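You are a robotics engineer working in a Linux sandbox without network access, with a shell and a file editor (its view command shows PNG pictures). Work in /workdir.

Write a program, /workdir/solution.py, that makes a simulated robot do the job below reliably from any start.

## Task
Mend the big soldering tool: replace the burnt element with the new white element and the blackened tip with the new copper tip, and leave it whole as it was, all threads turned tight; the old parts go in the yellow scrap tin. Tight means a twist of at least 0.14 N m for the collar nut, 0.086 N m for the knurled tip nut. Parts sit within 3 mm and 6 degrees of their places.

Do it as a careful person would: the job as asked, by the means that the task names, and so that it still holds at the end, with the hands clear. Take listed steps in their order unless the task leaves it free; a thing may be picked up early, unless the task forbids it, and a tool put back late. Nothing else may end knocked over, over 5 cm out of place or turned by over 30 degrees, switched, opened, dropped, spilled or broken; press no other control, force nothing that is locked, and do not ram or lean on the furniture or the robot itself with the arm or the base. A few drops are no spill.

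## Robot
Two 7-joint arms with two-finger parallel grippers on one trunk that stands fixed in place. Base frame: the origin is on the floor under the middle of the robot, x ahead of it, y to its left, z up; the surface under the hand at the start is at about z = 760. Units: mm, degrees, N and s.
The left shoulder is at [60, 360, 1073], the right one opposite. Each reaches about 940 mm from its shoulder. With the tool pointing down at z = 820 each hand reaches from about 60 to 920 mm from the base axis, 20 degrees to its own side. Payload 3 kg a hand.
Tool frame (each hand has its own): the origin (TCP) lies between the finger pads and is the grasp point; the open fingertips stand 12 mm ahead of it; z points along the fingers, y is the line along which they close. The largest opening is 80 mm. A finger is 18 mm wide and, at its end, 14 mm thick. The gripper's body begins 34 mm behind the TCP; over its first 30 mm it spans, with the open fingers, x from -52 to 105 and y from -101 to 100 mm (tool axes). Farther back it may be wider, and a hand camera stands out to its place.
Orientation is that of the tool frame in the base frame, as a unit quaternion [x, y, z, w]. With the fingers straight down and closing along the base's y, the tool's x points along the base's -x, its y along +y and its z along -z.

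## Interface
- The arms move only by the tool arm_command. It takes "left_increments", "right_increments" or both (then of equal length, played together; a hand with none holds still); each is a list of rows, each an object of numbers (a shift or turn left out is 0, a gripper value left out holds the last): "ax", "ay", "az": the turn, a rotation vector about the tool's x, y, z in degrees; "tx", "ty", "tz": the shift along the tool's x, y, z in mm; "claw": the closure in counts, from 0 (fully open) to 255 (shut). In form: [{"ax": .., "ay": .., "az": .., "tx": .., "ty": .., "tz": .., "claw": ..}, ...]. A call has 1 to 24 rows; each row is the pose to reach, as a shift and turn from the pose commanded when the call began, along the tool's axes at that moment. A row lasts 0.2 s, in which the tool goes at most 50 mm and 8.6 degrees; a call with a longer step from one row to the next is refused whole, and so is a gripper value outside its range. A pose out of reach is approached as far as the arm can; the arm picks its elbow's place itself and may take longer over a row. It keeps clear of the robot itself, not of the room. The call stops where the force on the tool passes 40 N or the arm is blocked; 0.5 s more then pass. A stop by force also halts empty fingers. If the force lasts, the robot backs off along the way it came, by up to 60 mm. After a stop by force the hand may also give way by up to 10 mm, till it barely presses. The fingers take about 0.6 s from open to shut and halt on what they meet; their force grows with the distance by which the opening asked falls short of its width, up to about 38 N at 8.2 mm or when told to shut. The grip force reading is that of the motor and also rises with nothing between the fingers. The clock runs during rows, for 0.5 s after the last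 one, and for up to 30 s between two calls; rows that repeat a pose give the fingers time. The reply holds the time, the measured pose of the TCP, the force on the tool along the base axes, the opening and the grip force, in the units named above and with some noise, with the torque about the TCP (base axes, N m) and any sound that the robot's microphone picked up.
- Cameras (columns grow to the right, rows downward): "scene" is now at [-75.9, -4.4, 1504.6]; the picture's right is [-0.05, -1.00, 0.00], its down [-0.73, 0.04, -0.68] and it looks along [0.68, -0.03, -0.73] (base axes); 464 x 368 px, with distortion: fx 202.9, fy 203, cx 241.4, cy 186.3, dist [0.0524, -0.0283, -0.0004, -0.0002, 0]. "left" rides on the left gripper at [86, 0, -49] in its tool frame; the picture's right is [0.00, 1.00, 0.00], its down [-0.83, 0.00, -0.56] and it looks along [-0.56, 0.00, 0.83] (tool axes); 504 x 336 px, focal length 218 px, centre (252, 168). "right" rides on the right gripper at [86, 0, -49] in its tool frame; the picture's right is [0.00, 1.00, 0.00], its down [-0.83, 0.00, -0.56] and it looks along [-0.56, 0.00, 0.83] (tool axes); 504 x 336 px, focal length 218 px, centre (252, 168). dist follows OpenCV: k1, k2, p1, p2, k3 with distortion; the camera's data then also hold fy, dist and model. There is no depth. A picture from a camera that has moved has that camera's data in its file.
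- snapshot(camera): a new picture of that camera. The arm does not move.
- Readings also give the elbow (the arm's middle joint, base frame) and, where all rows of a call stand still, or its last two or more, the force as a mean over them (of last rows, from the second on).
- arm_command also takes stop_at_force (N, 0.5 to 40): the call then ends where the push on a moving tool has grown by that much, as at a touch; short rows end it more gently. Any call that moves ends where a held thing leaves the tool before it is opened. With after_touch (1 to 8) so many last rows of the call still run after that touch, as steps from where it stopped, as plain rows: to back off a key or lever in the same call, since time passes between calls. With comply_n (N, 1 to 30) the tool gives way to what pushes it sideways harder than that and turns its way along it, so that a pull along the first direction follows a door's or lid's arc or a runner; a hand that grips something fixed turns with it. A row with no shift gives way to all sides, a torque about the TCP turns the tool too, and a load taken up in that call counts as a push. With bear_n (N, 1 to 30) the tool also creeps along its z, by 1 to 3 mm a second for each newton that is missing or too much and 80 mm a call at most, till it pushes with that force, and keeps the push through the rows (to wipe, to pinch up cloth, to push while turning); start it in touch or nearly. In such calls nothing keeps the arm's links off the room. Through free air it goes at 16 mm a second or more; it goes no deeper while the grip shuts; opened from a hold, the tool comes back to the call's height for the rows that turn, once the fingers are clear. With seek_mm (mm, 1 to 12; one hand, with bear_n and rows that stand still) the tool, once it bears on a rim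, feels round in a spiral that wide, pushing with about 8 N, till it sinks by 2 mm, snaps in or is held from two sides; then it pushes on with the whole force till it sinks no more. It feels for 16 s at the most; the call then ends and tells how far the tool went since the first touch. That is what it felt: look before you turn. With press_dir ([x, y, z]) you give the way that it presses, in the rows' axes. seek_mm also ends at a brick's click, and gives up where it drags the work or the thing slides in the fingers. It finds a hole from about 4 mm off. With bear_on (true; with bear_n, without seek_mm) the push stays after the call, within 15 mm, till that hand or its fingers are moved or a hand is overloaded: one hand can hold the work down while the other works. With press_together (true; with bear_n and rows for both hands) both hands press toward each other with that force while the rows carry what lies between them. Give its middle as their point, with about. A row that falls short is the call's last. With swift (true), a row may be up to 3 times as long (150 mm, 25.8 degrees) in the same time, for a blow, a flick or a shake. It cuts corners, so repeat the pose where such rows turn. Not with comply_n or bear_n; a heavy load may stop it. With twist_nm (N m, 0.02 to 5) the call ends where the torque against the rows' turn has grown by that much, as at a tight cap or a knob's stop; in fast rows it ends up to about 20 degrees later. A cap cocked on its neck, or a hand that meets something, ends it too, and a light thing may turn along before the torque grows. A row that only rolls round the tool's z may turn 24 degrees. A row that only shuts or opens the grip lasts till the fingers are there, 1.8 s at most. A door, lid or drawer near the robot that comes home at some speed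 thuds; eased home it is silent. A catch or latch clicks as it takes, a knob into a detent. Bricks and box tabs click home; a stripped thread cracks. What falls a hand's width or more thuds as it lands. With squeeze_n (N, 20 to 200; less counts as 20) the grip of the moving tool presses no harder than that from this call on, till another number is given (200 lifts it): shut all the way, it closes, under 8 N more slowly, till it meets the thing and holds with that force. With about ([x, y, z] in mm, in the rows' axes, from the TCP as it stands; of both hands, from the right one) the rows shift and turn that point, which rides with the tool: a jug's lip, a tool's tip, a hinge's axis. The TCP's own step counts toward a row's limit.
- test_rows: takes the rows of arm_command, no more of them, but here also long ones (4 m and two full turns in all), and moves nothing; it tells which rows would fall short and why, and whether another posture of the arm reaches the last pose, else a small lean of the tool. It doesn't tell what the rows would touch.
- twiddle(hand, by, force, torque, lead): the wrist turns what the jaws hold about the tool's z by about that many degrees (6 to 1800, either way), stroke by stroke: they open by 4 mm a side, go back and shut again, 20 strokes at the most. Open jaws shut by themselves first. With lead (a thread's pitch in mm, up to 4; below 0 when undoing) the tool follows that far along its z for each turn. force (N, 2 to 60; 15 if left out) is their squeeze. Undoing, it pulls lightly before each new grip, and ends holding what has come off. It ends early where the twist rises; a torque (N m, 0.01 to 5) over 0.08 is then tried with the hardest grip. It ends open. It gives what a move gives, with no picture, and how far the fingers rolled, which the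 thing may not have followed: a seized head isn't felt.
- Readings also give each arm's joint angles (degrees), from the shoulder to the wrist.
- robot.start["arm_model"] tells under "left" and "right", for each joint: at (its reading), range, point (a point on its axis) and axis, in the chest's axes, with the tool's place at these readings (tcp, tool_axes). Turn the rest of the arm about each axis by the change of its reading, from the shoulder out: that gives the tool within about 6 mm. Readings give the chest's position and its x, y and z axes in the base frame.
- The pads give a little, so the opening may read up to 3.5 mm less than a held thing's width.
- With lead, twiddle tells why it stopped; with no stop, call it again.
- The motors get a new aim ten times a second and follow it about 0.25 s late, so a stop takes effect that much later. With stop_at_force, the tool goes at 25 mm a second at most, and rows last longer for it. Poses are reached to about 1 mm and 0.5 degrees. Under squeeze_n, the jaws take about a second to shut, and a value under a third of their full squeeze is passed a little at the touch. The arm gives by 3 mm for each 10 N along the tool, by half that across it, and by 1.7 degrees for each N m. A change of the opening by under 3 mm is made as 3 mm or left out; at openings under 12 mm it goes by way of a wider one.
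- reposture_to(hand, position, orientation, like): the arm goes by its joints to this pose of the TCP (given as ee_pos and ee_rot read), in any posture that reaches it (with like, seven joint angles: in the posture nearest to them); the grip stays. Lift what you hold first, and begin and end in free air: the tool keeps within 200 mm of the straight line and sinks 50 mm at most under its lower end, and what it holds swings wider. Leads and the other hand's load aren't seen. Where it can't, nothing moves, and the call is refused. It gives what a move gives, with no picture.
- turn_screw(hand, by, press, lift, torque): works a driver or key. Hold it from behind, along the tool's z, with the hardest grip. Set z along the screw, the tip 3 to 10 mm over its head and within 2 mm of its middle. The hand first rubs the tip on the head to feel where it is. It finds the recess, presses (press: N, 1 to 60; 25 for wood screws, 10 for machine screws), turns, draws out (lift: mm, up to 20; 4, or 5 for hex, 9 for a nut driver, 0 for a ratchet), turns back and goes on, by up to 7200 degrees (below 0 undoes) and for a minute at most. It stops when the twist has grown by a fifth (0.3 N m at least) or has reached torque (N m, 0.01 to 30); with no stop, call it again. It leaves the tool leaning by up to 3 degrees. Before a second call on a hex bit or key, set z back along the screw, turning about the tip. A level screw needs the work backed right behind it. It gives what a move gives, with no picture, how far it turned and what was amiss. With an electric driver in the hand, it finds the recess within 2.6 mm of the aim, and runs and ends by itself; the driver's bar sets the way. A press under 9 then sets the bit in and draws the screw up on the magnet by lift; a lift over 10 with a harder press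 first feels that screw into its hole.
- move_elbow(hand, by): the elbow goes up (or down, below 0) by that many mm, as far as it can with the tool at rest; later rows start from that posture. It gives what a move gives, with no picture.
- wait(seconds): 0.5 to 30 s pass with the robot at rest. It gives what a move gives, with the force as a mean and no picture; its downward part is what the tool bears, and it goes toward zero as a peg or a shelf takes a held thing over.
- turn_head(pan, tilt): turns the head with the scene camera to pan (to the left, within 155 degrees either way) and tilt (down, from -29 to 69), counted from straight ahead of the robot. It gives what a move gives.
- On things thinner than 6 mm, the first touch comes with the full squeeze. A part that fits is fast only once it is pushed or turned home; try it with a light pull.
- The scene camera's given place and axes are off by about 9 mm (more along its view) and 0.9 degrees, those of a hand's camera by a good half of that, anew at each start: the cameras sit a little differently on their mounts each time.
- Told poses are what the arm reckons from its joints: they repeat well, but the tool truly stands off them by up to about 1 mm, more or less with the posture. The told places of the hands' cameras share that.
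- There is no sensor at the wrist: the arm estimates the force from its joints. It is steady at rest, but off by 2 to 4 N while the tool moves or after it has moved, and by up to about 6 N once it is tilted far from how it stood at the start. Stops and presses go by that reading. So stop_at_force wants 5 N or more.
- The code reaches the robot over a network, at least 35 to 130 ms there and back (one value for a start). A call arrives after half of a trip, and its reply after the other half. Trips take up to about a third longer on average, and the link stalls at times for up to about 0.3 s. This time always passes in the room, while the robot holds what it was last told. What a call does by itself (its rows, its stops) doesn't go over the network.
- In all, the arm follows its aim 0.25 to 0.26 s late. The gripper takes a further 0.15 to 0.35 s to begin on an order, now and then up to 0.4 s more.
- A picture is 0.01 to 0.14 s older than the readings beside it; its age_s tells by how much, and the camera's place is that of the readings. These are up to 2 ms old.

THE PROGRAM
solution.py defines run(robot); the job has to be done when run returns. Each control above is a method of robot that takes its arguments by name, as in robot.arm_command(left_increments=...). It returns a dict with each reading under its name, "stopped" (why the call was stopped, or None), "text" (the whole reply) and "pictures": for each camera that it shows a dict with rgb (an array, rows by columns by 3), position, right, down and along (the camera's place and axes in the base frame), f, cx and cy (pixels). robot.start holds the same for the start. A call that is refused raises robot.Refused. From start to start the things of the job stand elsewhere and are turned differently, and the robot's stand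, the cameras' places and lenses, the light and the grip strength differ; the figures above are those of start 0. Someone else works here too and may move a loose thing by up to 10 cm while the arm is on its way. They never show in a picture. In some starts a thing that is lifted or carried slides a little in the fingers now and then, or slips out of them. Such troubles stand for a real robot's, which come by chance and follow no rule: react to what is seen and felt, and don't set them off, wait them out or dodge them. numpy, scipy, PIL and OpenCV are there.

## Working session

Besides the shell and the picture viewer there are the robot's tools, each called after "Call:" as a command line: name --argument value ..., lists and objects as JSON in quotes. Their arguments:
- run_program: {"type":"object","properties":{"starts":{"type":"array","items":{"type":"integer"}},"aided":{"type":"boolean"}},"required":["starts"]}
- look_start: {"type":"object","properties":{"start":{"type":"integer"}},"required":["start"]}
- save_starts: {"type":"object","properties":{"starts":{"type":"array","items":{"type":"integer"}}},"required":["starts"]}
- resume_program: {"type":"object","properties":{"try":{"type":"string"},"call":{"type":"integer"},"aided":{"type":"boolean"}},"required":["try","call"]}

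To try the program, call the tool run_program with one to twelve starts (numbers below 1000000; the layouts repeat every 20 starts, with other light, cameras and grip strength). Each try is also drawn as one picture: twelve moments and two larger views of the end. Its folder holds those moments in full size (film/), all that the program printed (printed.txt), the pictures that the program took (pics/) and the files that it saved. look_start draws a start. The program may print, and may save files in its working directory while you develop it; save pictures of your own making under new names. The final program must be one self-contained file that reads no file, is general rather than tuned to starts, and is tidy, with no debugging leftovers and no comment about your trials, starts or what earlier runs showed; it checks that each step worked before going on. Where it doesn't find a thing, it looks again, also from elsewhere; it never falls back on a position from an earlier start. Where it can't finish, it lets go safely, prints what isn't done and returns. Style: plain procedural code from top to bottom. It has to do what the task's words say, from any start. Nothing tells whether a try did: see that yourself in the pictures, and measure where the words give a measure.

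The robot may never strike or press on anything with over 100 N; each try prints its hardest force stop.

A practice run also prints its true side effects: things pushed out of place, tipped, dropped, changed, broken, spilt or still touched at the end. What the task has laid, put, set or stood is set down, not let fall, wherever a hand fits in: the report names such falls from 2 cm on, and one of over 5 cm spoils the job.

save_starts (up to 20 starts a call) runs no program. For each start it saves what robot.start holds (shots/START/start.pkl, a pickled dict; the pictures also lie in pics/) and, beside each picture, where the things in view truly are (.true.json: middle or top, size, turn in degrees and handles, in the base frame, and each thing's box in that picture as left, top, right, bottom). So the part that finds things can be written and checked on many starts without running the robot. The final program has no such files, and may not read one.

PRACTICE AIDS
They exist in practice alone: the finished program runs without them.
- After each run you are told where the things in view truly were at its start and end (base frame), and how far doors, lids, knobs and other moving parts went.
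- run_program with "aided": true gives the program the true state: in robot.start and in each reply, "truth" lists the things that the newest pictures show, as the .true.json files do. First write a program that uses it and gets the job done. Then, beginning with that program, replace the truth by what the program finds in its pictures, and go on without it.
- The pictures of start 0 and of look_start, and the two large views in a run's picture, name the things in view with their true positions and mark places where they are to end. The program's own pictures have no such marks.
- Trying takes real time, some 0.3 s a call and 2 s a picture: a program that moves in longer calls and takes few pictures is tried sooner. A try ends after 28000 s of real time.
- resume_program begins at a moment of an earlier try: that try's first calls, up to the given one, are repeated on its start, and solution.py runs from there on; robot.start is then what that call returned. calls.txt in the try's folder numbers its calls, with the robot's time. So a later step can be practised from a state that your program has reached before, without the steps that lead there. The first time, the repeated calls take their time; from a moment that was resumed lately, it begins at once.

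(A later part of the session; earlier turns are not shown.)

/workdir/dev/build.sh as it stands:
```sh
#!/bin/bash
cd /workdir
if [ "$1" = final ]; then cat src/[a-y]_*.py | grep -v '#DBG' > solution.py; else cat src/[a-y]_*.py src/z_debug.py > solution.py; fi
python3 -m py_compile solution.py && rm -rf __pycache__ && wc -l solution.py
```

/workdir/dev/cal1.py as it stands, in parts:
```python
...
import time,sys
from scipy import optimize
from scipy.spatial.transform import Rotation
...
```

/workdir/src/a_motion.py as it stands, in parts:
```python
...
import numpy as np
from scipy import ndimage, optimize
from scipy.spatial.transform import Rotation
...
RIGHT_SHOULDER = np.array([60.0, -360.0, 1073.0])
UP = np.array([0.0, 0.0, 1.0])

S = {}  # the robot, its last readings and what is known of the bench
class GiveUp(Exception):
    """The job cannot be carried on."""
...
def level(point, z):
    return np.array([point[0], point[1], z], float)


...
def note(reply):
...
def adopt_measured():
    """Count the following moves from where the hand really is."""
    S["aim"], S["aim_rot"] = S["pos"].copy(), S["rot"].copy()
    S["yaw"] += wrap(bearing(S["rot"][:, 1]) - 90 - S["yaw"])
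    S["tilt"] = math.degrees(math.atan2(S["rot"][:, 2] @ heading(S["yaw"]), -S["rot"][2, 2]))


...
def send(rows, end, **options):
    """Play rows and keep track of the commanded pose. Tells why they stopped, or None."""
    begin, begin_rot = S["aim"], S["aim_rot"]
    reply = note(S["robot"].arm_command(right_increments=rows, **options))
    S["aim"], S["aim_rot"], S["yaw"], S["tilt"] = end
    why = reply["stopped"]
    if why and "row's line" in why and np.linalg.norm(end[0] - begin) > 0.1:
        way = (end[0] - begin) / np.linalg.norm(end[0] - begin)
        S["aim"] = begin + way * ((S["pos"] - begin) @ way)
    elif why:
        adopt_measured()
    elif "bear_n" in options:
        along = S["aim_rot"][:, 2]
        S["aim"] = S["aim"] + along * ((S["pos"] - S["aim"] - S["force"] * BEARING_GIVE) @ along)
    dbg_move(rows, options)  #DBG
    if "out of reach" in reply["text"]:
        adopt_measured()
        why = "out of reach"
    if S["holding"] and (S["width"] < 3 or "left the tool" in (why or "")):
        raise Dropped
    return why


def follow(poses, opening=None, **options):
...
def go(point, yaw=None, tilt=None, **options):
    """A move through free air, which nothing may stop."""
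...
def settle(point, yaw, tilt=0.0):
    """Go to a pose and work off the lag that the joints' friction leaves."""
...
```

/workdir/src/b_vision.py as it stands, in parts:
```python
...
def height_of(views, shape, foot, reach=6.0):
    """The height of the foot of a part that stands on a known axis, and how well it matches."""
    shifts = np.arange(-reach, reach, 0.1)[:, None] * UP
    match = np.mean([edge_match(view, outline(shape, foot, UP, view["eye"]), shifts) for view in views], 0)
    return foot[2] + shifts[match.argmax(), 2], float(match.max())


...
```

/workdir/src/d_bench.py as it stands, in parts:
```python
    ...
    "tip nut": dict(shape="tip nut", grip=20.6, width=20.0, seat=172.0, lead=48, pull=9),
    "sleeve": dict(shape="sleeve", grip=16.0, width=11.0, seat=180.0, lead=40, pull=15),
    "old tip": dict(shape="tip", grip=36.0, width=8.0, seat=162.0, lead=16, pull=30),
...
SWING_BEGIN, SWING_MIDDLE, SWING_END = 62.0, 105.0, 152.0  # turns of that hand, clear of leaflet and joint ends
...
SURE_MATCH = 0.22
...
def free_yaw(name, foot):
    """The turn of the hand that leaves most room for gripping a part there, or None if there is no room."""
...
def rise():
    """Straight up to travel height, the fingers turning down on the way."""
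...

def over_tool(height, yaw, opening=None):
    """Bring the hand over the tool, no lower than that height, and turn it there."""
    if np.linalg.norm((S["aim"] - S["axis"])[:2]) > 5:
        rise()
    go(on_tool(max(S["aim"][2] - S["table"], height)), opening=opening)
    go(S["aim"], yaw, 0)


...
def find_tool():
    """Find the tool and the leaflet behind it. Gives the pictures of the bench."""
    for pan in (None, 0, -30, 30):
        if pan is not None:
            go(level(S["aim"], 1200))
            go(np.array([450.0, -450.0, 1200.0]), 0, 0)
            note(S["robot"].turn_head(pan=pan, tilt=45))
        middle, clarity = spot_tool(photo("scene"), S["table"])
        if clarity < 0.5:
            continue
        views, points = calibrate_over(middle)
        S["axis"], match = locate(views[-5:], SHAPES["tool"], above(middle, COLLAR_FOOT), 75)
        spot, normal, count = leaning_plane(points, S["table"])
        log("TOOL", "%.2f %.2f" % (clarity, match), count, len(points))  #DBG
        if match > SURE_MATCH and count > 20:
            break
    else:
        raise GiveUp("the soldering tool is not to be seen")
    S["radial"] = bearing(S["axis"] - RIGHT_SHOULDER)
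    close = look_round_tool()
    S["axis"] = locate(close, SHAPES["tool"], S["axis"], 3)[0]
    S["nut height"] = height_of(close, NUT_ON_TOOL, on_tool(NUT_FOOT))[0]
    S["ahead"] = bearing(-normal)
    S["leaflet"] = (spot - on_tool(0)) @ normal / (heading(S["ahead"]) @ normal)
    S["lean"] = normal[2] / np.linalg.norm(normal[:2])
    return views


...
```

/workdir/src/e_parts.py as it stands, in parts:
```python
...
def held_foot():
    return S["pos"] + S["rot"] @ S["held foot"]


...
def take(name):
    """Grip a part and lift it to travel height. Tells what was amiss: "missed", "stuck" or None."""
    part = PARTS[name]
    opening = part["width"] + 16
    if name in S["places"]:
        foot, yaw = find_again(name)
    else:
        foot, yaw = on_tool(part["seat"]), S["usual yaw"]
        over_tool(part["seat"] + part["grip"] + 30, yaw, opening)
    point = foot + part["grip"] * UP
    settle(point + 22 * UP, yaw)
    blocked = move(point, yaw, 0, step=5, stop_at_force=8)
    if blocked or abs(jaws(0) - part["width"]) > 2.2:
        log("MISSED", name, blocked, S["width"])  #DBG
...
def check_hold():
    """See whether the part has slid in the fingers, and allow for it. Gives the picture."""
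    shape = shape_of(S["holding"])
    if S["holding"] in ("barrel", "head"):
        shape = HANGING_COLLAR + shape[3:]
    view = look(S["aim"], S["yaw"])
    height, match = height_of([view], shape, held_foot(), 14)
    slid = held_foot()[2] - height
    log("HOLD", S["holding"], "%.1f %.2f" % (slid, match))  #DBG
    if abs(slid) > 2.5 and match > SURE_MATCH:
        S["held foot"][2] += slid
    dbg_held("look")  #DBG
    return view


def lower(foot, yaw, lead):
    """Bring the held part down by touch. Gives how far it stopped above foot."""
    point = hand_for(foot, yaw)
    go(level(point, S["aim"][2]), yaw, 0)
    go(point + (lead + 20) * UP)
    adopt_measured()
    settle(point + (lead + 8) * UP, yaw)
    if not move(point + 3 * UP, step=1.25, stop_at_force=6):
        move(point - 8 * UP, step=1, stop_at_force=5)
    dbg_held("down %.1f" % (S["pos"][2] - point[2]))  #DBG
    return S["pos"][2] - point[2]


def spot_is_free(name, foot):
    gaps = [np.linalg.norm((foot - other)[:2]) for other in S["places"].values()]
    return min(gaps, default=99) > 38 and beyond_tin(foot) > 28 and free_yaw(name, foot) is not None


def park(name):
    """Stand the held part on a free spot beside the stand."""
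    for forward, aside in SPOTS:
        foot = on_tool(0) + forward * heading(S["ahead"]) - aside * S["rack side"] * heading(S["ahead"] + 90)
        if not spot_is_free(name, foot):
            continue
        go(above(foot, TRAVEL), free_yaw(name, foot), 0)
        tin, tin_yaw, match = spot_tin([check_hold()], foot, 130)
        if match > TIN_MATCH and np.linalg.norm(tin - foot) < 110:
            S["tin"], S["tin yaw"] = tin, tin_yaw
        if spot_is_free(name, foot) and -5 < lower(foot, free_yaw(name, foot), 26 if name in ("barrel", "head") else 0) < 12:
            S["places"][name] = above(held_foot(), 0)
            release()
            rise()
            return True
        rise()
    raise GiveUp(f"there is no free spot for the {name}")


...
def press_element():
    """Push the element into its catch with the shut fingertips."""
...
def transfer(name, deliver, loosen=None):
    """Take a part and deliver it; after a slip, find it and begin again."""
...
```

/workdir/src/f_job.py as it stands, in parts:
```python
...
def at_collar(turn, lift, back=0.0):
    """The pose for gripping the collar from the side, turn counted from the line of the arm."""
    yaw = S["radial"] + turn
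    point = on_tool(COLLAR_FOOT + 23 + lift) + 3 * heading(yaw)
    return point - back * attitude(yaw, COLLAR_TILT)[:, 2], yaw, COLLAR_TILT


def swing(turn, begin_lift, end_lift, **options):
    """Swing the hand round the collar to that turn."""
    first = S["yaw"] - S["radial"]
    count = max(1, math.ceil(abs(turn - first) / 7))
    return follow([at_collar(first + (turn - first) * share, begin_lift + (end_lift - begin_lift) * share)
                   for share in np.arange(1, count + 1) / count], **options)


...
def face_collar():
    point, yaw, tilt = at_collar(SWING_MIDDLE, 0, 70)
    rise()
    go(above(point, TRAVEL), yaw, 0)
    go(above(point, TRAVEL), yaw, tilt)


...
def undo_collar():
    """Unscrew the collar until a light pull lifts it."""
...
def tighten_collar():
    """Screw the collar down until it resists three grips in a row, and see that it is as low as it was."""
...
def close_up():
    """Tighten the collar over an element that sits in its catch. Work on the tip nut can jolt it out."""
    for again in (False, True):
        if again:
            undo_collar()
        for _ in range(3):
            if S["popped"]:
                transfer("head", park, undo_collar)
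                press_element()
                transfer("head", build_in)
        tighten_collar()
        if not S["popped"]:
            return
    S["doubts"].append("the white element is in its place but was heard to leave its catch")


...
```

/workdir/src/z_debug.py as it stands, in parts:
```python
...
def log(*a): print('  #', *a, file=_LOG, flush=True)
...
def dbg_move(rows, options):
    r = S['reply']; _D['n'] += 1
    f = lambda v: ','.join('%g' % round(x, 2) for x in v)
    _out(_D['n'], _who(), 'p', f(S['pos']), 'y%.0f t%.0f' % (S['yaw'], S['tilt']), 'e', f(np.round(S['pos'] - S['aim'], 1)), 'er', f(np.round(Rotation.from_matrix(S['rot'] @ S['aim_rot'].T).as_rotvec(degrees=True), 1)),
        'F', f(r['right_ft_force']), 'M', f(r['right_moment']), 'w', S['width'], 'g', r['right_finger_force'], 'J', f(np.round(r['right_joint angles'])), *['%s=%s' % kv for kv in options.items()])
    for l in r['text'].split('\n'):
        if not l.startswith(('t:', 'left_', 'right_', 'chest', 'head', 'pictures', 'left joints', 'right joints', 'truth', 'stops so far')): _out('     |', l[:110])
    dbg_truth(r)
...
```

```bash
cd /workdir && for s in 40 46; do echo == $s; grep "# J" runs/035_start$s/log.txt | sed 's/  # J //; s/\. / /g; s/\.\]/]/g; s/  */ /g' | awk '!/^(begin|end)/ || !seen[$1 n]++ {print} /^over/{n++}' | cut -c1-100; done; for s in 48 43; do echo == $s; grep "# J \(over\|face\|begin\|home\)" runs/035_start$s/log.txt | sed 's/  # J //; s/\. / /g; s/\.\]/]/g; s/  */ /g' | cut -c1-100; done
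```

```text
== 40
over [ 9 5 14 123 -2 52 21] [ 162 -323 1381]
face [ 24 16 30 121 -76 96 -42] [ 185 -258 1357]
in [ 24 34 21 120 -86 90 -27] [ 269 -235 1291]
begin None [ 26 53 20 83 -57 117 -26] [ 316 -202 1201]
end None [ 17 20 16 143 -139 66 -16] [ 230 -284 1342]
left [ 37 -8 -10 133 -2 55 -147] [ 98 -348 1397]
back [ 35 2 -12 121 0 57 33] [ 147 -319 1385]
park [ 42 -23 -17 147 -8 55 41] [ 38 -413 1395]
rack [ 53 32 -35 85 19 69 25] [ 233 -211 1306]
rolled [ 27 2 -3 121 0 56 -160] [ 147 -321 1385]
over [ 27 2 -3 121 0 56 -160] [ 147 -321 1385]
face [ 44 14 8 121 -72 92 -43] [ 164 -241 1359]
in [ 40 32 4 120 -81 82 -28] [ 239 -203 1297]
begin None [ 39 51 3 84 -48 110 -30] [ 289 -171 1210]
end None [ 37 20 -3 142 -137 62 -12] [ 209 -253 1343]
left [ 56 -9 -29 133 -6 55 -144] [ 105 -364 1396]
back [ 52 2 -29 121 2 56 32] [ 144 -317 1386]
park [ 57 -26 -32 147 -16 56 47] [ 55 -448 1387]
rack [ 64 37 -51 85 30 71 19] [ 221 -181 1294]
rolled [ 40 2 -17 121 1 56 -161] [ 146 -320 1386]
over [ 40 2 -17 121 1 56 -161] [ 146 -320 1386]
face [ 62 14 -10 122 -70 88 -43] [ 146 -231 1360]
in [ 55 33 -12 120 -75 76 -30] [ 211 -174 1295]
begin None [ 49 51 -11 85 -40 105 -35] [ 266 -145 1207]
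end None [ 55 21 -20 141 -135 58 -8] [ 191 -224 1340]
left [ 78 -12 -50 132 -10 56 -140] [ 120 -383 1393]
back [ 96 10 -75 120 11 58 26] [ 131 -276 1381]
park [ 79 -36 -52 146 -31 62 59] [ 96 -511 1360]
rack [ 160 -47 -114 83 -43 78 57] [ 323 -378 1265]
rolled [ 127 -67 -79 115 -65 90 -119] [ 297 -538 1209]
home [ 62 -51 -46 123 -34 97 25] [ 14 -573 1316]
== 46
over [ 20 1 14 129 0 51 20] [ 132 -313 1388]
face [ 37 12 28 125 -73 95 -40] [ 147 -245 1366]
in [ 36 31 20 124 -85 90 -25] [ 231 -202 1302]
begin None [ 37 49 19 90 -54 115 -24] [ 276 -165 1221]
end None [ 30 18 14 147 -138 68 -14] [ 199 -256 1350]
left [ 55 -13 -16 138 -4 54 -144] [ 84 -367 1399]
back [ 45 -2 -11 126 -0 55 46] [ 121 -321 1391]
park [ 55 -27 -16 151 -9 56 58] [ 37 -433 1391]
rack [ 67 28 -40 92 19 67 33] [ 190 -194 1322]
rolled [ 42 -2 -8 126 -0 56 -160] [ 121 -320 1391]
over [ 42 -2 -8 126 -0 56 -160] [ 121 -320 1391]
face [ 57 11 7 125 -71 92 -41] [ 128 -236 1367]
in [ 52 30 3 124 -80 82 -26] [ 196 -177 1307]
begin None [ 50 47 2 92 -46 108 -28] [ 242 -138 1229]
end None [ 49 18 -3 146 -136 65 -11] [ 178 -232 1350]
left [ 72 -15 -33 138 -10 55 -140] [ 98 -386 1396]
back [ 59 -2 -25 127 -1 55 46] [ 122 -324 1392]
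park [ 64 -29 -24 151 -14 56 61] [ 53 -452 1386]
rack [ 75 32 -51 92 26 68 29] [ 177 -174 1314]
rolled [ 123 -24 -84 125 -28 61 -140] [ 193 -416 1366]
over [ 123 -24 -84 125 -28 61 -140] [ 193 -416 1366]
face [114 17 -52 127 -62 81 -45] [ 64 -207 1361]
in [ 99 40 -46 126 -60 59 -33] [ 81 -105 1276]
begin None [ 83 55 -38 94 -23 94 -44] [ 147 -73 1202]
end None [ 109 37 -60 143 -131 43 9] [ 56 -126 1301]
== 48
over [ 18 -13 11 144 3 49 17] [ 63 -343 1399]
face [ 32 1 32 138 -66 94 -37] [ 100 -283 1388]
begin None [ 30 39 20 109 -49 109 -16] [ 270 -206 1271]
begin None [ 31 38 18 110 -49 108 -17] [ 266 -204 1272]
over [ 98 -37 -64 139 -37 65 -132] [ 155 -510 1347]
face [ 86 1 -22 138 -66 93 -38] [ 96 -280 1387]
begin None [ 72 39 -26 112 -32 94 -31] [ 175 -127 1271]
begin None [ 72 39 -26 112 -32 93 -31] [ 172 -125 1270]
over [ 84 -26 -53 140 -25 59 -141] [ 116 -462 1378]
face [ 72 0 -8 139 -66 93 -37] [ 97 -283 1388]
begin None [ 61 38 -14 111 -36 98 -27] [ 201 -145 1275]
begin None [ 62 38 -15 111 -36 97 -27] [ 199 -144 1275]
home [ 50 -44 -41 124 -27 92 18] [ -9 -528 1344]
== 43
over [ 13 16 8 108 -3 56 22] [ 219 -311 1354]
face [ 33 24 15 108 -77 94 -46] [ 216 -233 1330]
begin None [ 32 65 9 59 -57 119 -39] [ 325 -178 1133]
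begin None [ 33 65 8 59 -56 118 -39] [ 324 -177 1133]
over [ 37 15 -18 105 5 61 -164] [ 200 -286 1359]
face [ 74 26 -32 110 -64 79 -50] [ 158 -180 1327]
begin None [ 52 68 -26 61 -31 108 -49] [ 286 -130 1125]
begin None [ 53 68 -28 62 -30 107 -49] [ 283 -128 1127]
over [ 54 17 -36 105 11 61 -167] [ 192 -263 1356]
face [ 96 37 -58 111 -50 68 -57] [ 108 -128 1298]
begin None [ 61 72 -42 63 -18 104 -55] [ 264 -108 1111]
begin None [ 62 73 -45 64 -17 103 -56] [ 260 -104 1109]
home [ 27 -34 -27 125 -14 86 5] [ -26 -445 1376]
```

```bash
cd /workdir
sed -n 680,700p runs/034_start45/log.txt | cut -c1-200; echo; sed -n 1196,1212p runs/034_start45/log.txt | cut -c1-200; echo; sed -n 1355,1366p runs/034_start45/log.txt | cut -c1-200; grep -h "stopped in" runs/034_start48/log.txt | cut -c1-120 | sed 's/row [0-9]*/row/' | sort | uniq -c
```

```text
      T barrel:531,-33,949-1011/-78/0 shield:531,-34,951-983/-80/0 collar:531,-33,924-956/143/0
444 settle<lower<feel_in p 531.2,-35.1,1005.2 y-10 t0 e -0,-0.5,-0.6 er -0,-0.2,-0.1 F -0.1,-0.2,-2.4 M -0.16,-0.2,0.08 w 12.6 g 21.9
      T barrel:531,-35,948-1010/-79/0 shield:531,-35,950-982/-80/0 collar:531,-35,923-955/143/0
445 settle<lower<feel_in p 530.9,-33.6,1006.6 y-10 t0 e -0.3,1,0.8 er -0.1,0.4,-0.1 F 0.6,-0.4,-0.6 M -0.09,-0.1,0 w 12.6 g 21.9
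      T barrel:531,-34,950-1012/-79/0 shield:530,-34,952-984/-80/0 collar:530,-33,925-956/143/0
446 lower<feel_in<build_in p 530.3,-34.1,981.5 y-10 t0 e -0.9,0.5,0.7 er -0.1,0.4,-0.1 F -0.2,-1.8,-2.3 M 0.3,-0.07,-0.01 w 12.6 g 22.3 stop_at_force=6
      T barrel:531,-34,924-986/-79/0 shield:530,-34,926-958/-80/0 collar:530,-34,899-931/143/0
447 lower<feel_in<build_in p 531,-34.5,956.4 y-10 t0 e -0.2,0.1,0.6 er -0.1,0.4,-0.1 F 0.7,-0.4,-1 M 0.05,-0.05,0.04 w 12.9 g 22.5 stop_at_force=6
     | heard: pop
      T spacer:530,-35,860-876/-118/0 barrel:531,-34,899-962/-79/0 shield:530,-35,901-934/-80/0 white:530,-35,850-916/-31/1 collar:530,-34,874-906/143/0
448 lower<feel_in<build_in p 531,-34.4,936.3 y-10 t0 e -0.2,0.2,0.5 er -0.1,0.4,-0.1 F -2.5,0.3,-1.3 M -0.03,-0.2,0.16 w 12.6 g 21.3 stop_at_force=6
      T spacer:530,-35,860-876/-135/0 barrel:531,-34,879-941/-78/1 shield:531,-35,881-913/-75/1 collar:530,-35,858-890/137/0
449 lower<feel_in<build_in p 530.9,-34.3,933.1 y-10 t0 e -0.3,0.3,0 er -0.1,0.2,-0.1 F -2.4,0.6,0.1 M -0.12,-0.26,0.11 w 12.6 g 22.3 stop_at_force=5
     | stopped in row 6 (right hand): the force on the tool changed by as much as was asked; the commanded pose now l
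      T barrel:531,-35,876-938/-78/0 shield:531,-35,878-910/-75/0
  # HELD barrel down 0.3 [ 0.4 -0.  57.9] true-est [-0.9 -0.5 -0.8] tilt 0
450 jaws<release<build_in p 530.9,-34.3,933.1 y-10 t0 e -0.3,0.3,0 er -0.1,0.2,-0.1 F -2.4,1.1,-0.1 M -0.16,-0.24,0.11 w 28.7 g 0.1
      T barrel:530,-35,876-938/-78/0
451 build_in<transfer<run p 530.9,-34.4,982.1 y-10 t0 e 0.1,0.1,0.2 er -0.1,0.2,-0.1 F -0.5,0,-1.2 M -0.21,-0.15,0.03 w 28.7 g 0.1
452 look<build_in<transfer p 530.9,-34.6,981.7 y-10 t0 e 0.1,-0.1,-0.2 er -0.1,0.2,-0.1 F -0.8,-0.3,-0.9 M -0.18,-0.18,0.03 w 28.7 g 0.1
453 snap right look<build_in<transfer

      T barrel:531,-35,949-1012/-45/1 shield:531,-36,951-984/-24/1 copper:531,-35,996-1054/76/1 sleeve:531,-34,1013-1032/90/1 collar:531,-36,924-957/67/1 knurled:531,-35,1001-1019/134/1
772 settle<lower<feel_in p 530.9,-33.9,1020.9 y-10 t0 e 0.1,0.6,-0.1 er 0.1,0.1,-0 F -2.3,-1.3,-3.8 M 0.15,-0.19,-0.06 w 19.6 g 22.5
      T barrel:531,-34,949-1011/-45/1 shield:531,-35,951-983/-24/1 copper:531,-34,995-1053/76/1 sleeve:531,-33,1013-1031/90/1 collar:531,-35,924-956/67/1 knurled:531,-34,1001-1018/134/1
773 lower<feel_in<build_in p 530.8,-33.9,995.6 y-10 t0 e -0,0.6,-0.4 er 0.1,0.1,-0.1 F -2.1,-1.2,-2.4 M 0.06,-0.32,-0.06 w 19.6 g 22.2 stop_at_force=6
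      T barrel:531,-35,923-986/-45/1 shield:531,-35,926-958/-24/1 copper:531,-34,970-1028/76/1 sleeve:531,-33,988-1006/90/1 collar:531,-35,898-931/66/1 knurled:531,-34,975-993/134/1
774 lower<feel_in<build_in p 530.6,-34.4,969.9 y-10 t0 e -0.2,0.1,-1.1 er 0.1,0.1,-0.1 F -1.4,-0.7,-4.8 M 0,-0.26,0.17 w 19.6 g 21.7 stop_at_force=6
      T barrel:530,-35,898-961/-45/1 shield:530,-36,900-933/-24/1 copper:531,-34,944-1003/76/1 sleeve:530,-34,962-981/90/1 collar:530,-36,873-905/66/1 knurled:531,-34,950-968/134/1
775 lower<feel_in<build_in p 530.7,-34.6,950.3 y-10 t0 e -0.1,-0.1,-0.7 er 0.1,-0,-0 F 0.4,-1.9,-1.5 M 0.03,0.12,-0.04 w 19.6 g 21.9 stop_at_force=6
      T barrel:531,-35,878-941/-45/1 shield:531,-36,880-913/-24/1 copper:531,-34,924-982/76/1 sleeve:530,-34,942-960/90/1 collar:530,-35,858-890/66/0 knurled:531,-34,930-948/134/1
776 lower<feel_in<build_in p 530.7,-33.8,948.1 y-10 t0 e -0.1,0.7,0 er 0.1,-0,-0.1 F -0.8,-1.2,-0.7 M -0.01,-0.09,0.04 w 19.6 g 22.2 stop_at_force=5
     | heard: pop
     | stopped in row 6 (right hand): the force on the tool changed by as much as was asked; the commanded pose now l
      T spacer:531,-35,860-876/127/1 barrel:531,-34,876-939/-45/1 shield:531,-35,878-911/-24/1 copper:531,-34,922-980/76/1 sleeve:531,-33,940-958/90/1 white:530,-35,850-916/-39/1 knurled:531,-34,928-9
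  # HELD head down 0.1 [ 0.  -0.  73.1] true-est [-0.4 -0.3 -1. ] tilt 1
777 jaws<release<build_in p 530.7,-33.7,948.2 y-10 t0 e -0.1,0.8,0.1 er 0.1,-0,-0 F -0.9,-1.1,-0.8 M -0.02,-0.08,0.05 w 35.7 g 0.1
      T spacer:531,-35,860-876/127/0 barrel:531,-35,876-938/-45/0 shield:531,-36,878-910/-24/0 copper:531,-35,922-980/76/0 sleeve:530,-35,940-958/90/0 white:530,-35,850-916/-39/0 knurled:531,-35,928-9
778 build_in<transfer<close_up p 530.5,-34.1,1024.7 y-10 t0 e -0.3,0.4,0.8 er 0.1,-0,-0 F -0.7,-1.3,-1 M 0.21,-0.16,0.12 w 35.7 g 0.1

865 lower<feel_in<build_in p 531.6,-34.1,995.7 y-10 t0 e 0.4,0.5,-0.2 er -0.1,-0.2,-0 F -1.3,-0.2,-1 M 0.08,-0.24,0.15 w 19.6 g 22.2 stop_at_force=6
      T barrel:531,-35,924-987/-45/1 shield:531,-35,926-959/-22/1 copper:531,-34,970-1028/76/1 sleeve:531,-33,988-1006/90/1 collar:531,-36,899-931/71/1 knurled:531,-34,976-994/134/1
866 lower<feel_in<build_in p 531.1,-34,970.7 y-10 t0 e -0.1,0.6,-0.2 er -0.1,-0.2,-0 F -2,0.1,-1.8 M 0.01,-0.33,0.16 w 19.6 g 21.8 stop_at_force=6
      T barrel:531,-35,899-962/-45/1 shield:531,-35,901-934/-22/1 copper:531,-34,945-1003/76/1 sleeve:531,-33,963-981/90/1 collar:530,-36,874-906/71/1 knurled:531,-34,951-968/134/1
867 lower<feel_in<build_in p 531.3,-34.6,950.8 y-10 t0 e 0.1,-0,-0.1 er -0.1,-0.2,-0 F -1.3,-0.3,-3.8 M 0.03,-0.13,0.13 w 19.6 g 21.9 stop_at_force=6
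      T spacer:530,-35,860-876/124/0 barrel:531,-35,878-941/-45/1 shield:530,-34,880-913/-21/1 copper:531,-34,924-983/76/1 sleeve:531,-34,942-961/90/1 collar:530,-35,858-890/69/0 knurled:531,-34,930-9
868 lower<feel_in<build_in p 531.2,-34.6,948.5 y-10 t0 e -0,-0,0 er -0.1,-0.2,-0 F -0.4,-0.3,-1.4 M -0.03,-0.08,0.11 w 19.6 g 22.0 stop_at_force=5
     | stopped in row 6 (right hand): the force on the tool changed by as much as was asked; the commanded pose now l
      T barrel:531,-35,876-939/-45/1 shield:530,-34,878-911/-21/1 copper:531,-34,922-980/76/1 sleeve:531,-34,940-958/90/1 knurled:531,-35,928-945/134/1
  # HELD head down 0.6 [ 0.4  0.  73. ] true-est [ 0.  -0.3 -0.5] tilt 1
869 jaws<release<build_in p 531.2,-34.6,948.5 y-10 t0 e -0,-0,0 er -0.1,-0.2,-0 F -0.2,-0.1,-1.6 M -0.04,-0.07,0.11 w 35.3 g 0.1
      T barrel:530,-36,876-938/-45/0 shield:530,-35,878-910/-21/0 copper:530,-36,922-980/76/0 sleeve:530,-35,940-958/90/0 knurled:530,-36,928-945/134/0
      1      | stopped in row (right hand): it sank and bears again, or is held from two sides; the commanded pose is now t
      7      | stopped in row (right hand): the force on the tool changed by as much as was asked; the commanded pose now 
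     14      | stopped in row (right hand): the force on the tool changed by as much as was asked; the commanded pose now l
      1      | stopped in row (right hand): the force on the tool passed its limit at 40 N (the readings are from after the
```

```bash
cd /workdir && awk '/STEP tighten the collar/{f=1} f' runs/034_start48/log.txt | grep "TIGHTEN\|COLLAR" | cut -c1-120 | tail -22; python3 - <<'E'
import pickle,numpy as np
for s in range(20):
    d=pickle.load(open(f'shots/{s}/start.pkl','rb'))
    print(s,np.round(d['right_ee_pos']),np.round(d['right_joint angles']),np.round(d['left_ee_pos']))
E
```

```text
  # COLLAR 97.4 0.38 true [0.8 0.6 6.8] yaw 89 tilt 0
  # COLLAR 96.0 0.36 true [0.8 0.6 6.8] yaw -84 tilt 0
  # TIGHTEN 1296 0 [-0.11, 0.22, -1.04] true [0.8 0.6 6.8] yaw -174 tilt 0
  # TIGHTEN 1206 0 [-0.04, -0.03, -0.91] true [0.8 0.6 5.8] yaw 95 tilt 0
  # TIGHTEN 1116 0 [0.15, 0.38, -1.07] true [0.8 0.6 5.8] yaw 5 tilt 0
  # TIGHTEN 1026 0 [-0.12, 0.16, -0.8] true [0.8 0.6 4.8] yaw -85 tilt 0
  # TIGHTEN 936 0 [0.18, -0.07, -0.96] true [0.8 0.6 4.8] yaw -176 tilt 0
  # TIGHTEN 846 0 [-0.02, 0.21, -0.84] true [0.8 0.6 3.8] yaw 94 tilt 0
  # TIGHTEN 756 0 [-0.06, 0.27, -0.91] true [0.8 0.6 3.8] yaw 4 tilt 0
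  # TIGHTEN 666 0 [0.06, 0.0, -0.83] true [0.8 0.6 2.8] yaw -86 tilt 0
  # TIGHTEN 576 0 [-0.14, 0.05, -0.82] true [0.8 0.6 2.8] yaw -176 tilt 0
  # TIGHTEN 486 0 [-0.42, 0.21, -0.88] true [0.8 0.6 1.8] yaw 94 tilt 0
  # TIGHTEN 396 0 [0.11, 0.15, -0.95] true [0.8 0.6 1.8] yaw 3 tilt 0
  # TIGHTEN 306 0 [-0.1, 0.12, -1.07] true [0.8 0.6 0.8] yaw -87 tilt 0
  # TIGHTEN 216 0 [0.01, 0.28, -0.71] true [0.8 0.6 0.8] yaw -177 tilt 0
  # TIGHTEN 126 0 [0.21, -0.01, -0.69] true [ 0.8  0.6 -0.2] yaw 96 tilt 0
  # TIGHTEN 36 0 [-0.01, 0.11, -0.26] true [ 0.8  0.6 -0.2] yaw 96 tilt 0
  # TIGHTEN -53 0 [-0.06, -0.01, -0.53] true [ 0.8  0.6 -0.2] yaw 96 tilt 0
  # COLLAR 90.2 0.39 true [ 0.8  0.6 -0.2] yaw 96 tilt 0
0 [ 538. -431. 1172.] [ -7. -14.  -1. 119.  -0.  75.  -8.] [ 665.  174. 1145.]
1 [ 507. -296. 1220.] [  3. -20.   4. 118.   2.  82.   7.] [ 509.  214. 1222.]
2 [ 594. -283. 1133.] [  5.  -4.   3. 114.   0.  70.   8.] [ 486.  260. 1168.]
3 [ 455. -328. 1157.] [ -0. -30.   4. 135.   2.  74.   3.] [ 619.  150. 1149.]
4 [ 455. -302. 1180.] [  3. -29.   4. 132.   2.  78.   6.] [ 669.  178. 1165.]
5 [ 635. -232. 1139.] [  8.   5.   5. 102.  -0.  73.  13.] [ 537.  245. 1163.]
6 [ 512. -325. 1122.] [ -0. -18.   4. 131.   2.  68.   3.] [ 594.  248. 1179.]
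7 [ 451. -306. 1119.] [  2. -29.   5. 140.   2.  68.   6.] [ 656.  178. 1139.]
8 [ 536. -371. 1192.] [ -1. -16.  -0. 118.  -0.  78.  -1.] [ 469.  124. 1201.]
9 [ 542. -258. 1174.] [  6. -12.   5. 117.   1.  75.  11.] [ 577.  194. 1114.]
10 [ 565. -196. 1214.] [ 12.  -6.   5. 104.   0.  82.  18.] [ 497.  152. 1146.]
11 [ 510. -432. 1141.] [ -9. -18.   0. 128.   0.  70.  -9.] [ 335.   28. 1165.]
12 [ 540. -222. 1132.] [  9. -10.   7. 121.   1.  69.  15.] [ 536.  201. 1190.]
13 [ 636. -277. 1168.] [  6.   3.   3. 100.  -0.  77.   8.] [ 591.  172. 1209.]
14 [ 510. -305. 1184.] [  2. -19.   4. 123.   2.  77.   6.] [ 567.  248. 1197.]
15 [ 475. -226. 1133.] [ 11. -22.   6. 132.   2.  70.  16.] [ 550.  149. 1117.]
16 [ 469. -251. 1188.] [  7. -25.   7. 127.   3.  78.  12.] [ 545.  169. 1189.]
17 [ 540. -205. 1176.] [ 11. -11.   7. 115.   1.  76.  17.] [ 576.  205. 1218.]
18 [ 570. -242. 1209.] [  7.  -7.   5. 106.   0.  80.  12.] [ 522.  192. 1204.]
19 [ 582. -316. 1171.] [  2.  -7.   3. 112.   0.  75.   5.] [ 561.  197. 1196.]
```

```bash
cd /workdir && python3 - <<'E'
def sub(f, a, b, n=1):
    s=open(f).read()
    assert s.count(a)>=1, (f,a)
    assert n is None or s.count(a)==n, (f,a,s.count(a))
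    open(f,'w').write(s.replace(a,b))
A,B,C,D,E_,F=['src/%s.py'%n for n in ('a_motion','b_vision','c_find','d_bench','e_parts','f_job')]
sub(A,"from scipy import ndimage, optimize","from scipy import optimize")
sub(A,'''    begin, begin_rot = S["aim"], S["aim_rot"]\n''','''    begin = S["aim"]\n''')
sub(A,'''UP = np.array([0.0, 0.0, 1.0])\n''','''REST = np.array([450.0, -420.0, 1220.0])  # free air before the right shoulder
REST_POSTURE = [0, -25, 0, 125, 0, 80, 0]
UP = np.array([0.0, 0.0, 1.0])\n''')
sub(D,'"sleeve": dict(shape="sleeve", grip=16.0,','"sleeve": dict(shape="sleeve", grip=17.5,')
sub(D,'''def over_tool(height, yaw, opening=None):''','''def rest():
    rise()
    go(level(S["aim"], max(S["aim"][2], REST[2] - 60)))
    go(REST, 0, 0)


def straighten_arm():
    """The shoulder winds up as the arm works. Unwind it in free air before a joint runs out."""
    if abs(S["reply"]["right_joint angles"][2]) > 25:
        rest()
        note(S["robot"].reposture_to(hand="right", position=S["reply"]["right_ee_pos"],
                                     orientation=S["reply"]["right_ee_rot"], like=REST_POSTURE))
        dbg_move([], {"reposture": 1})  #DBG
        adopt_measured()


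def over_tool(height, yaw, opening=None):''')
sub(D,'''            go(level(S["aim"], 1200))
            go(np.array([450.0, -450.0, 1200.0]), 0, 0)
''','''            rest()
''')
sub(E_,'''    opening = part["width"] + 16
    if name in S["places"]:''','''    opening = part["width"] + 16
    straighten_arm()
    if name in S["places"]:''')
sub(E_,'''    height, match = height_of([view], shape, held_foot(), 14)
    slid = held_foot()[2] - height
    log("HOLD", S["holding"], "%.1f %.2f" % (slid, match))  #DBG
    if abs(slid) > 2.5 and match > SURE_MATCH:
        S["held foot"][2] += slid
''','''    height, match = height_of([view], shape, held_foot(), 16)
    log("HOLD", S["holding"], "%.1f %.2f" % (held_foot()[2] - height, match))  #DBG
    if match > height_of([view], shape, held_foot(), 2)[1] + 0.09:
        S["held foot"][2] += held_foot()[2] - height
''')
sub(E_,'''    go(point + (lead + 20) * UP)
    adopt_measured()
    settle(point + (lead + 8) * UP, yaw)
''','''    go(point + (lead + 26) * UP)
    adopt_measured()
    settle(point + (lead + 14) * UP, yaw)
''')
sub(E_,'''        if spot_is_free(name, foot) and -5 < lower(foot, free_yaw(name, foot), 26 if name in ("barrel", "head") else 0) < 12:
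''','''        hanging = 26 if name in ("barrel", "head") else 0
        if spot_is_free(name, foot) and -5 < lower(foot, free_yaw(name, foot), hanging) < 14:
''')
sub(F,'''    return follow([at_collar(first + (turn - first) * share, begin_lift + (end_lift - begin_lift) * share)
                   for share in np.arange(1, count + 1) / count], **options)
''','''    why = follow([at_collar(first + (turn - first) * share, begin_lift + (end_lift - begin_lift) * share)
                  for share in np.arange(1, count + 1) / count], **options)
    if why == "out of reach":
        raise GiveUp("the arm cannot swing round the collar nut")
    return why
''')
sub(F,'''    point, yaw, tilt = at_collar(SWING_MIDDLE, 0, 70)
    rise()
''','''    point, yaw, tilt = at_collar(SWING_MIDDLE, 0, 70)
    straighten_arm()
    rise()
''')
sub(F,'''    for again in (False, True):
        if again:
            undo_collar()
        for _ in range(3):
            if S["popped"]:
                transfer("head", park, undo_collar)
                press_element()
                transfer("head", build_in)
        tighten_collar()
        if not S["popped"]:
            return
    S["doubts"]''','''    for tries_left in (3, 2, 1, 0):
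        if S["popped"]:
            undo_collar()
            transfer("head", park, undo_collar)
            press_element()
            transfer("head", build_in)
        if not S["popped"] or not tries_left:
            tighten_collar()
        if not S["popped"]:
            return
    S["doubts"]''')
E
grep -n "def turn_nut" -A6 src/f_job.py; grep -n "rest\b" src/*.py | head
```

```text
5:def turn_nut(way, presses, height):
6-    """Half turns of the tip nut, way 1 undoing; pressing on it keeps the barrel from spinning along."""
7-    yaw = S["radial"] + 70 - 90 * way
8-    over_tool(215, yaw, 32)
9-    for press in presses:
10-        settle(on_tool(height + PARTS["tip nut"]["grip"]), yaw)
11-        if abs(jaws(0) - PARTS["tip nut"]["width"]) > 2.2:
src/d_bench.py:104:def rest():
src/d_bench.py:113:        rest()
src/d_bench.py:138:    """A picture from that pose, taken at rest."""
src/d_bench.py:177:            rest()
```

```bash
cd /workdir && python3 - <<'E'
s=open('src/f_job.py').read()
s=s.replace('''    yaw = S["radial"] + 70 - 90 * way
''','''    yaw = S["radial"] + 70 - 90 * way
    straighten_arm()
''')
open('src/f_job.py','w').write(s)
E
dev/build.sh; python3 - <<'E'
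import json,glob
for s in range(20):
    T={}
    for f in glob.glob(f'/workdir/shots/{s}/pics/*.true.json'):
        t=json.load(open(f)); t=t['things'] if isinstance(t,dict) and 'things' in t else t
        for x in t:
            if isinstance(x,dict) and 'centre' in x: T[x['name']]=x
    c=T.get('collar nut') or T.get('steel barrel'); n=T.get('yellow scrap tin')
    print(s,[round(v) for v in c['centre'][:2]],c['yaw'], n and ([round(v) for v in n['centre'][:2]],n['yaw']))
E
```

```text
1239 solution.py
0 [566, -141] -135.0 None
1 [495, -71] -135.0 None
2 [450, -50] -90.0 ([409, 143], -96.0)
3 [636, -141] -135.0 ([701, 20], -135.0)
4 [601, -106] -135.0 ([660, 35], 151.0)
5 [530, -35] -135.0 None
6 [495, -71] -135.0 None
7 [566, -142] -135.0 ([631, 20], -135.0)
8 [450, -150] -90.0 ([421, 60], 89.0)
9 [495, -71] -135.0 ([560, 90], -135.0)
10 [530, -35] -135.0 ([565, 93], 176.0)
11 [530, -177] -135.0 None
12 [450, -50] -90.0 None
13 [566, -71] -135.0 None
14 [566, -71] -135.0 None
15 [566, -71] -135.0 ([631, 91], -135.0)
16 [566, -71] -135.0 ([631, 90], -135.0)
17 [566, -71] -135.0 None
18 [566, -71] -135.0 None
19 [566, -71] -135.0 ([631, 91], -135.0)
```

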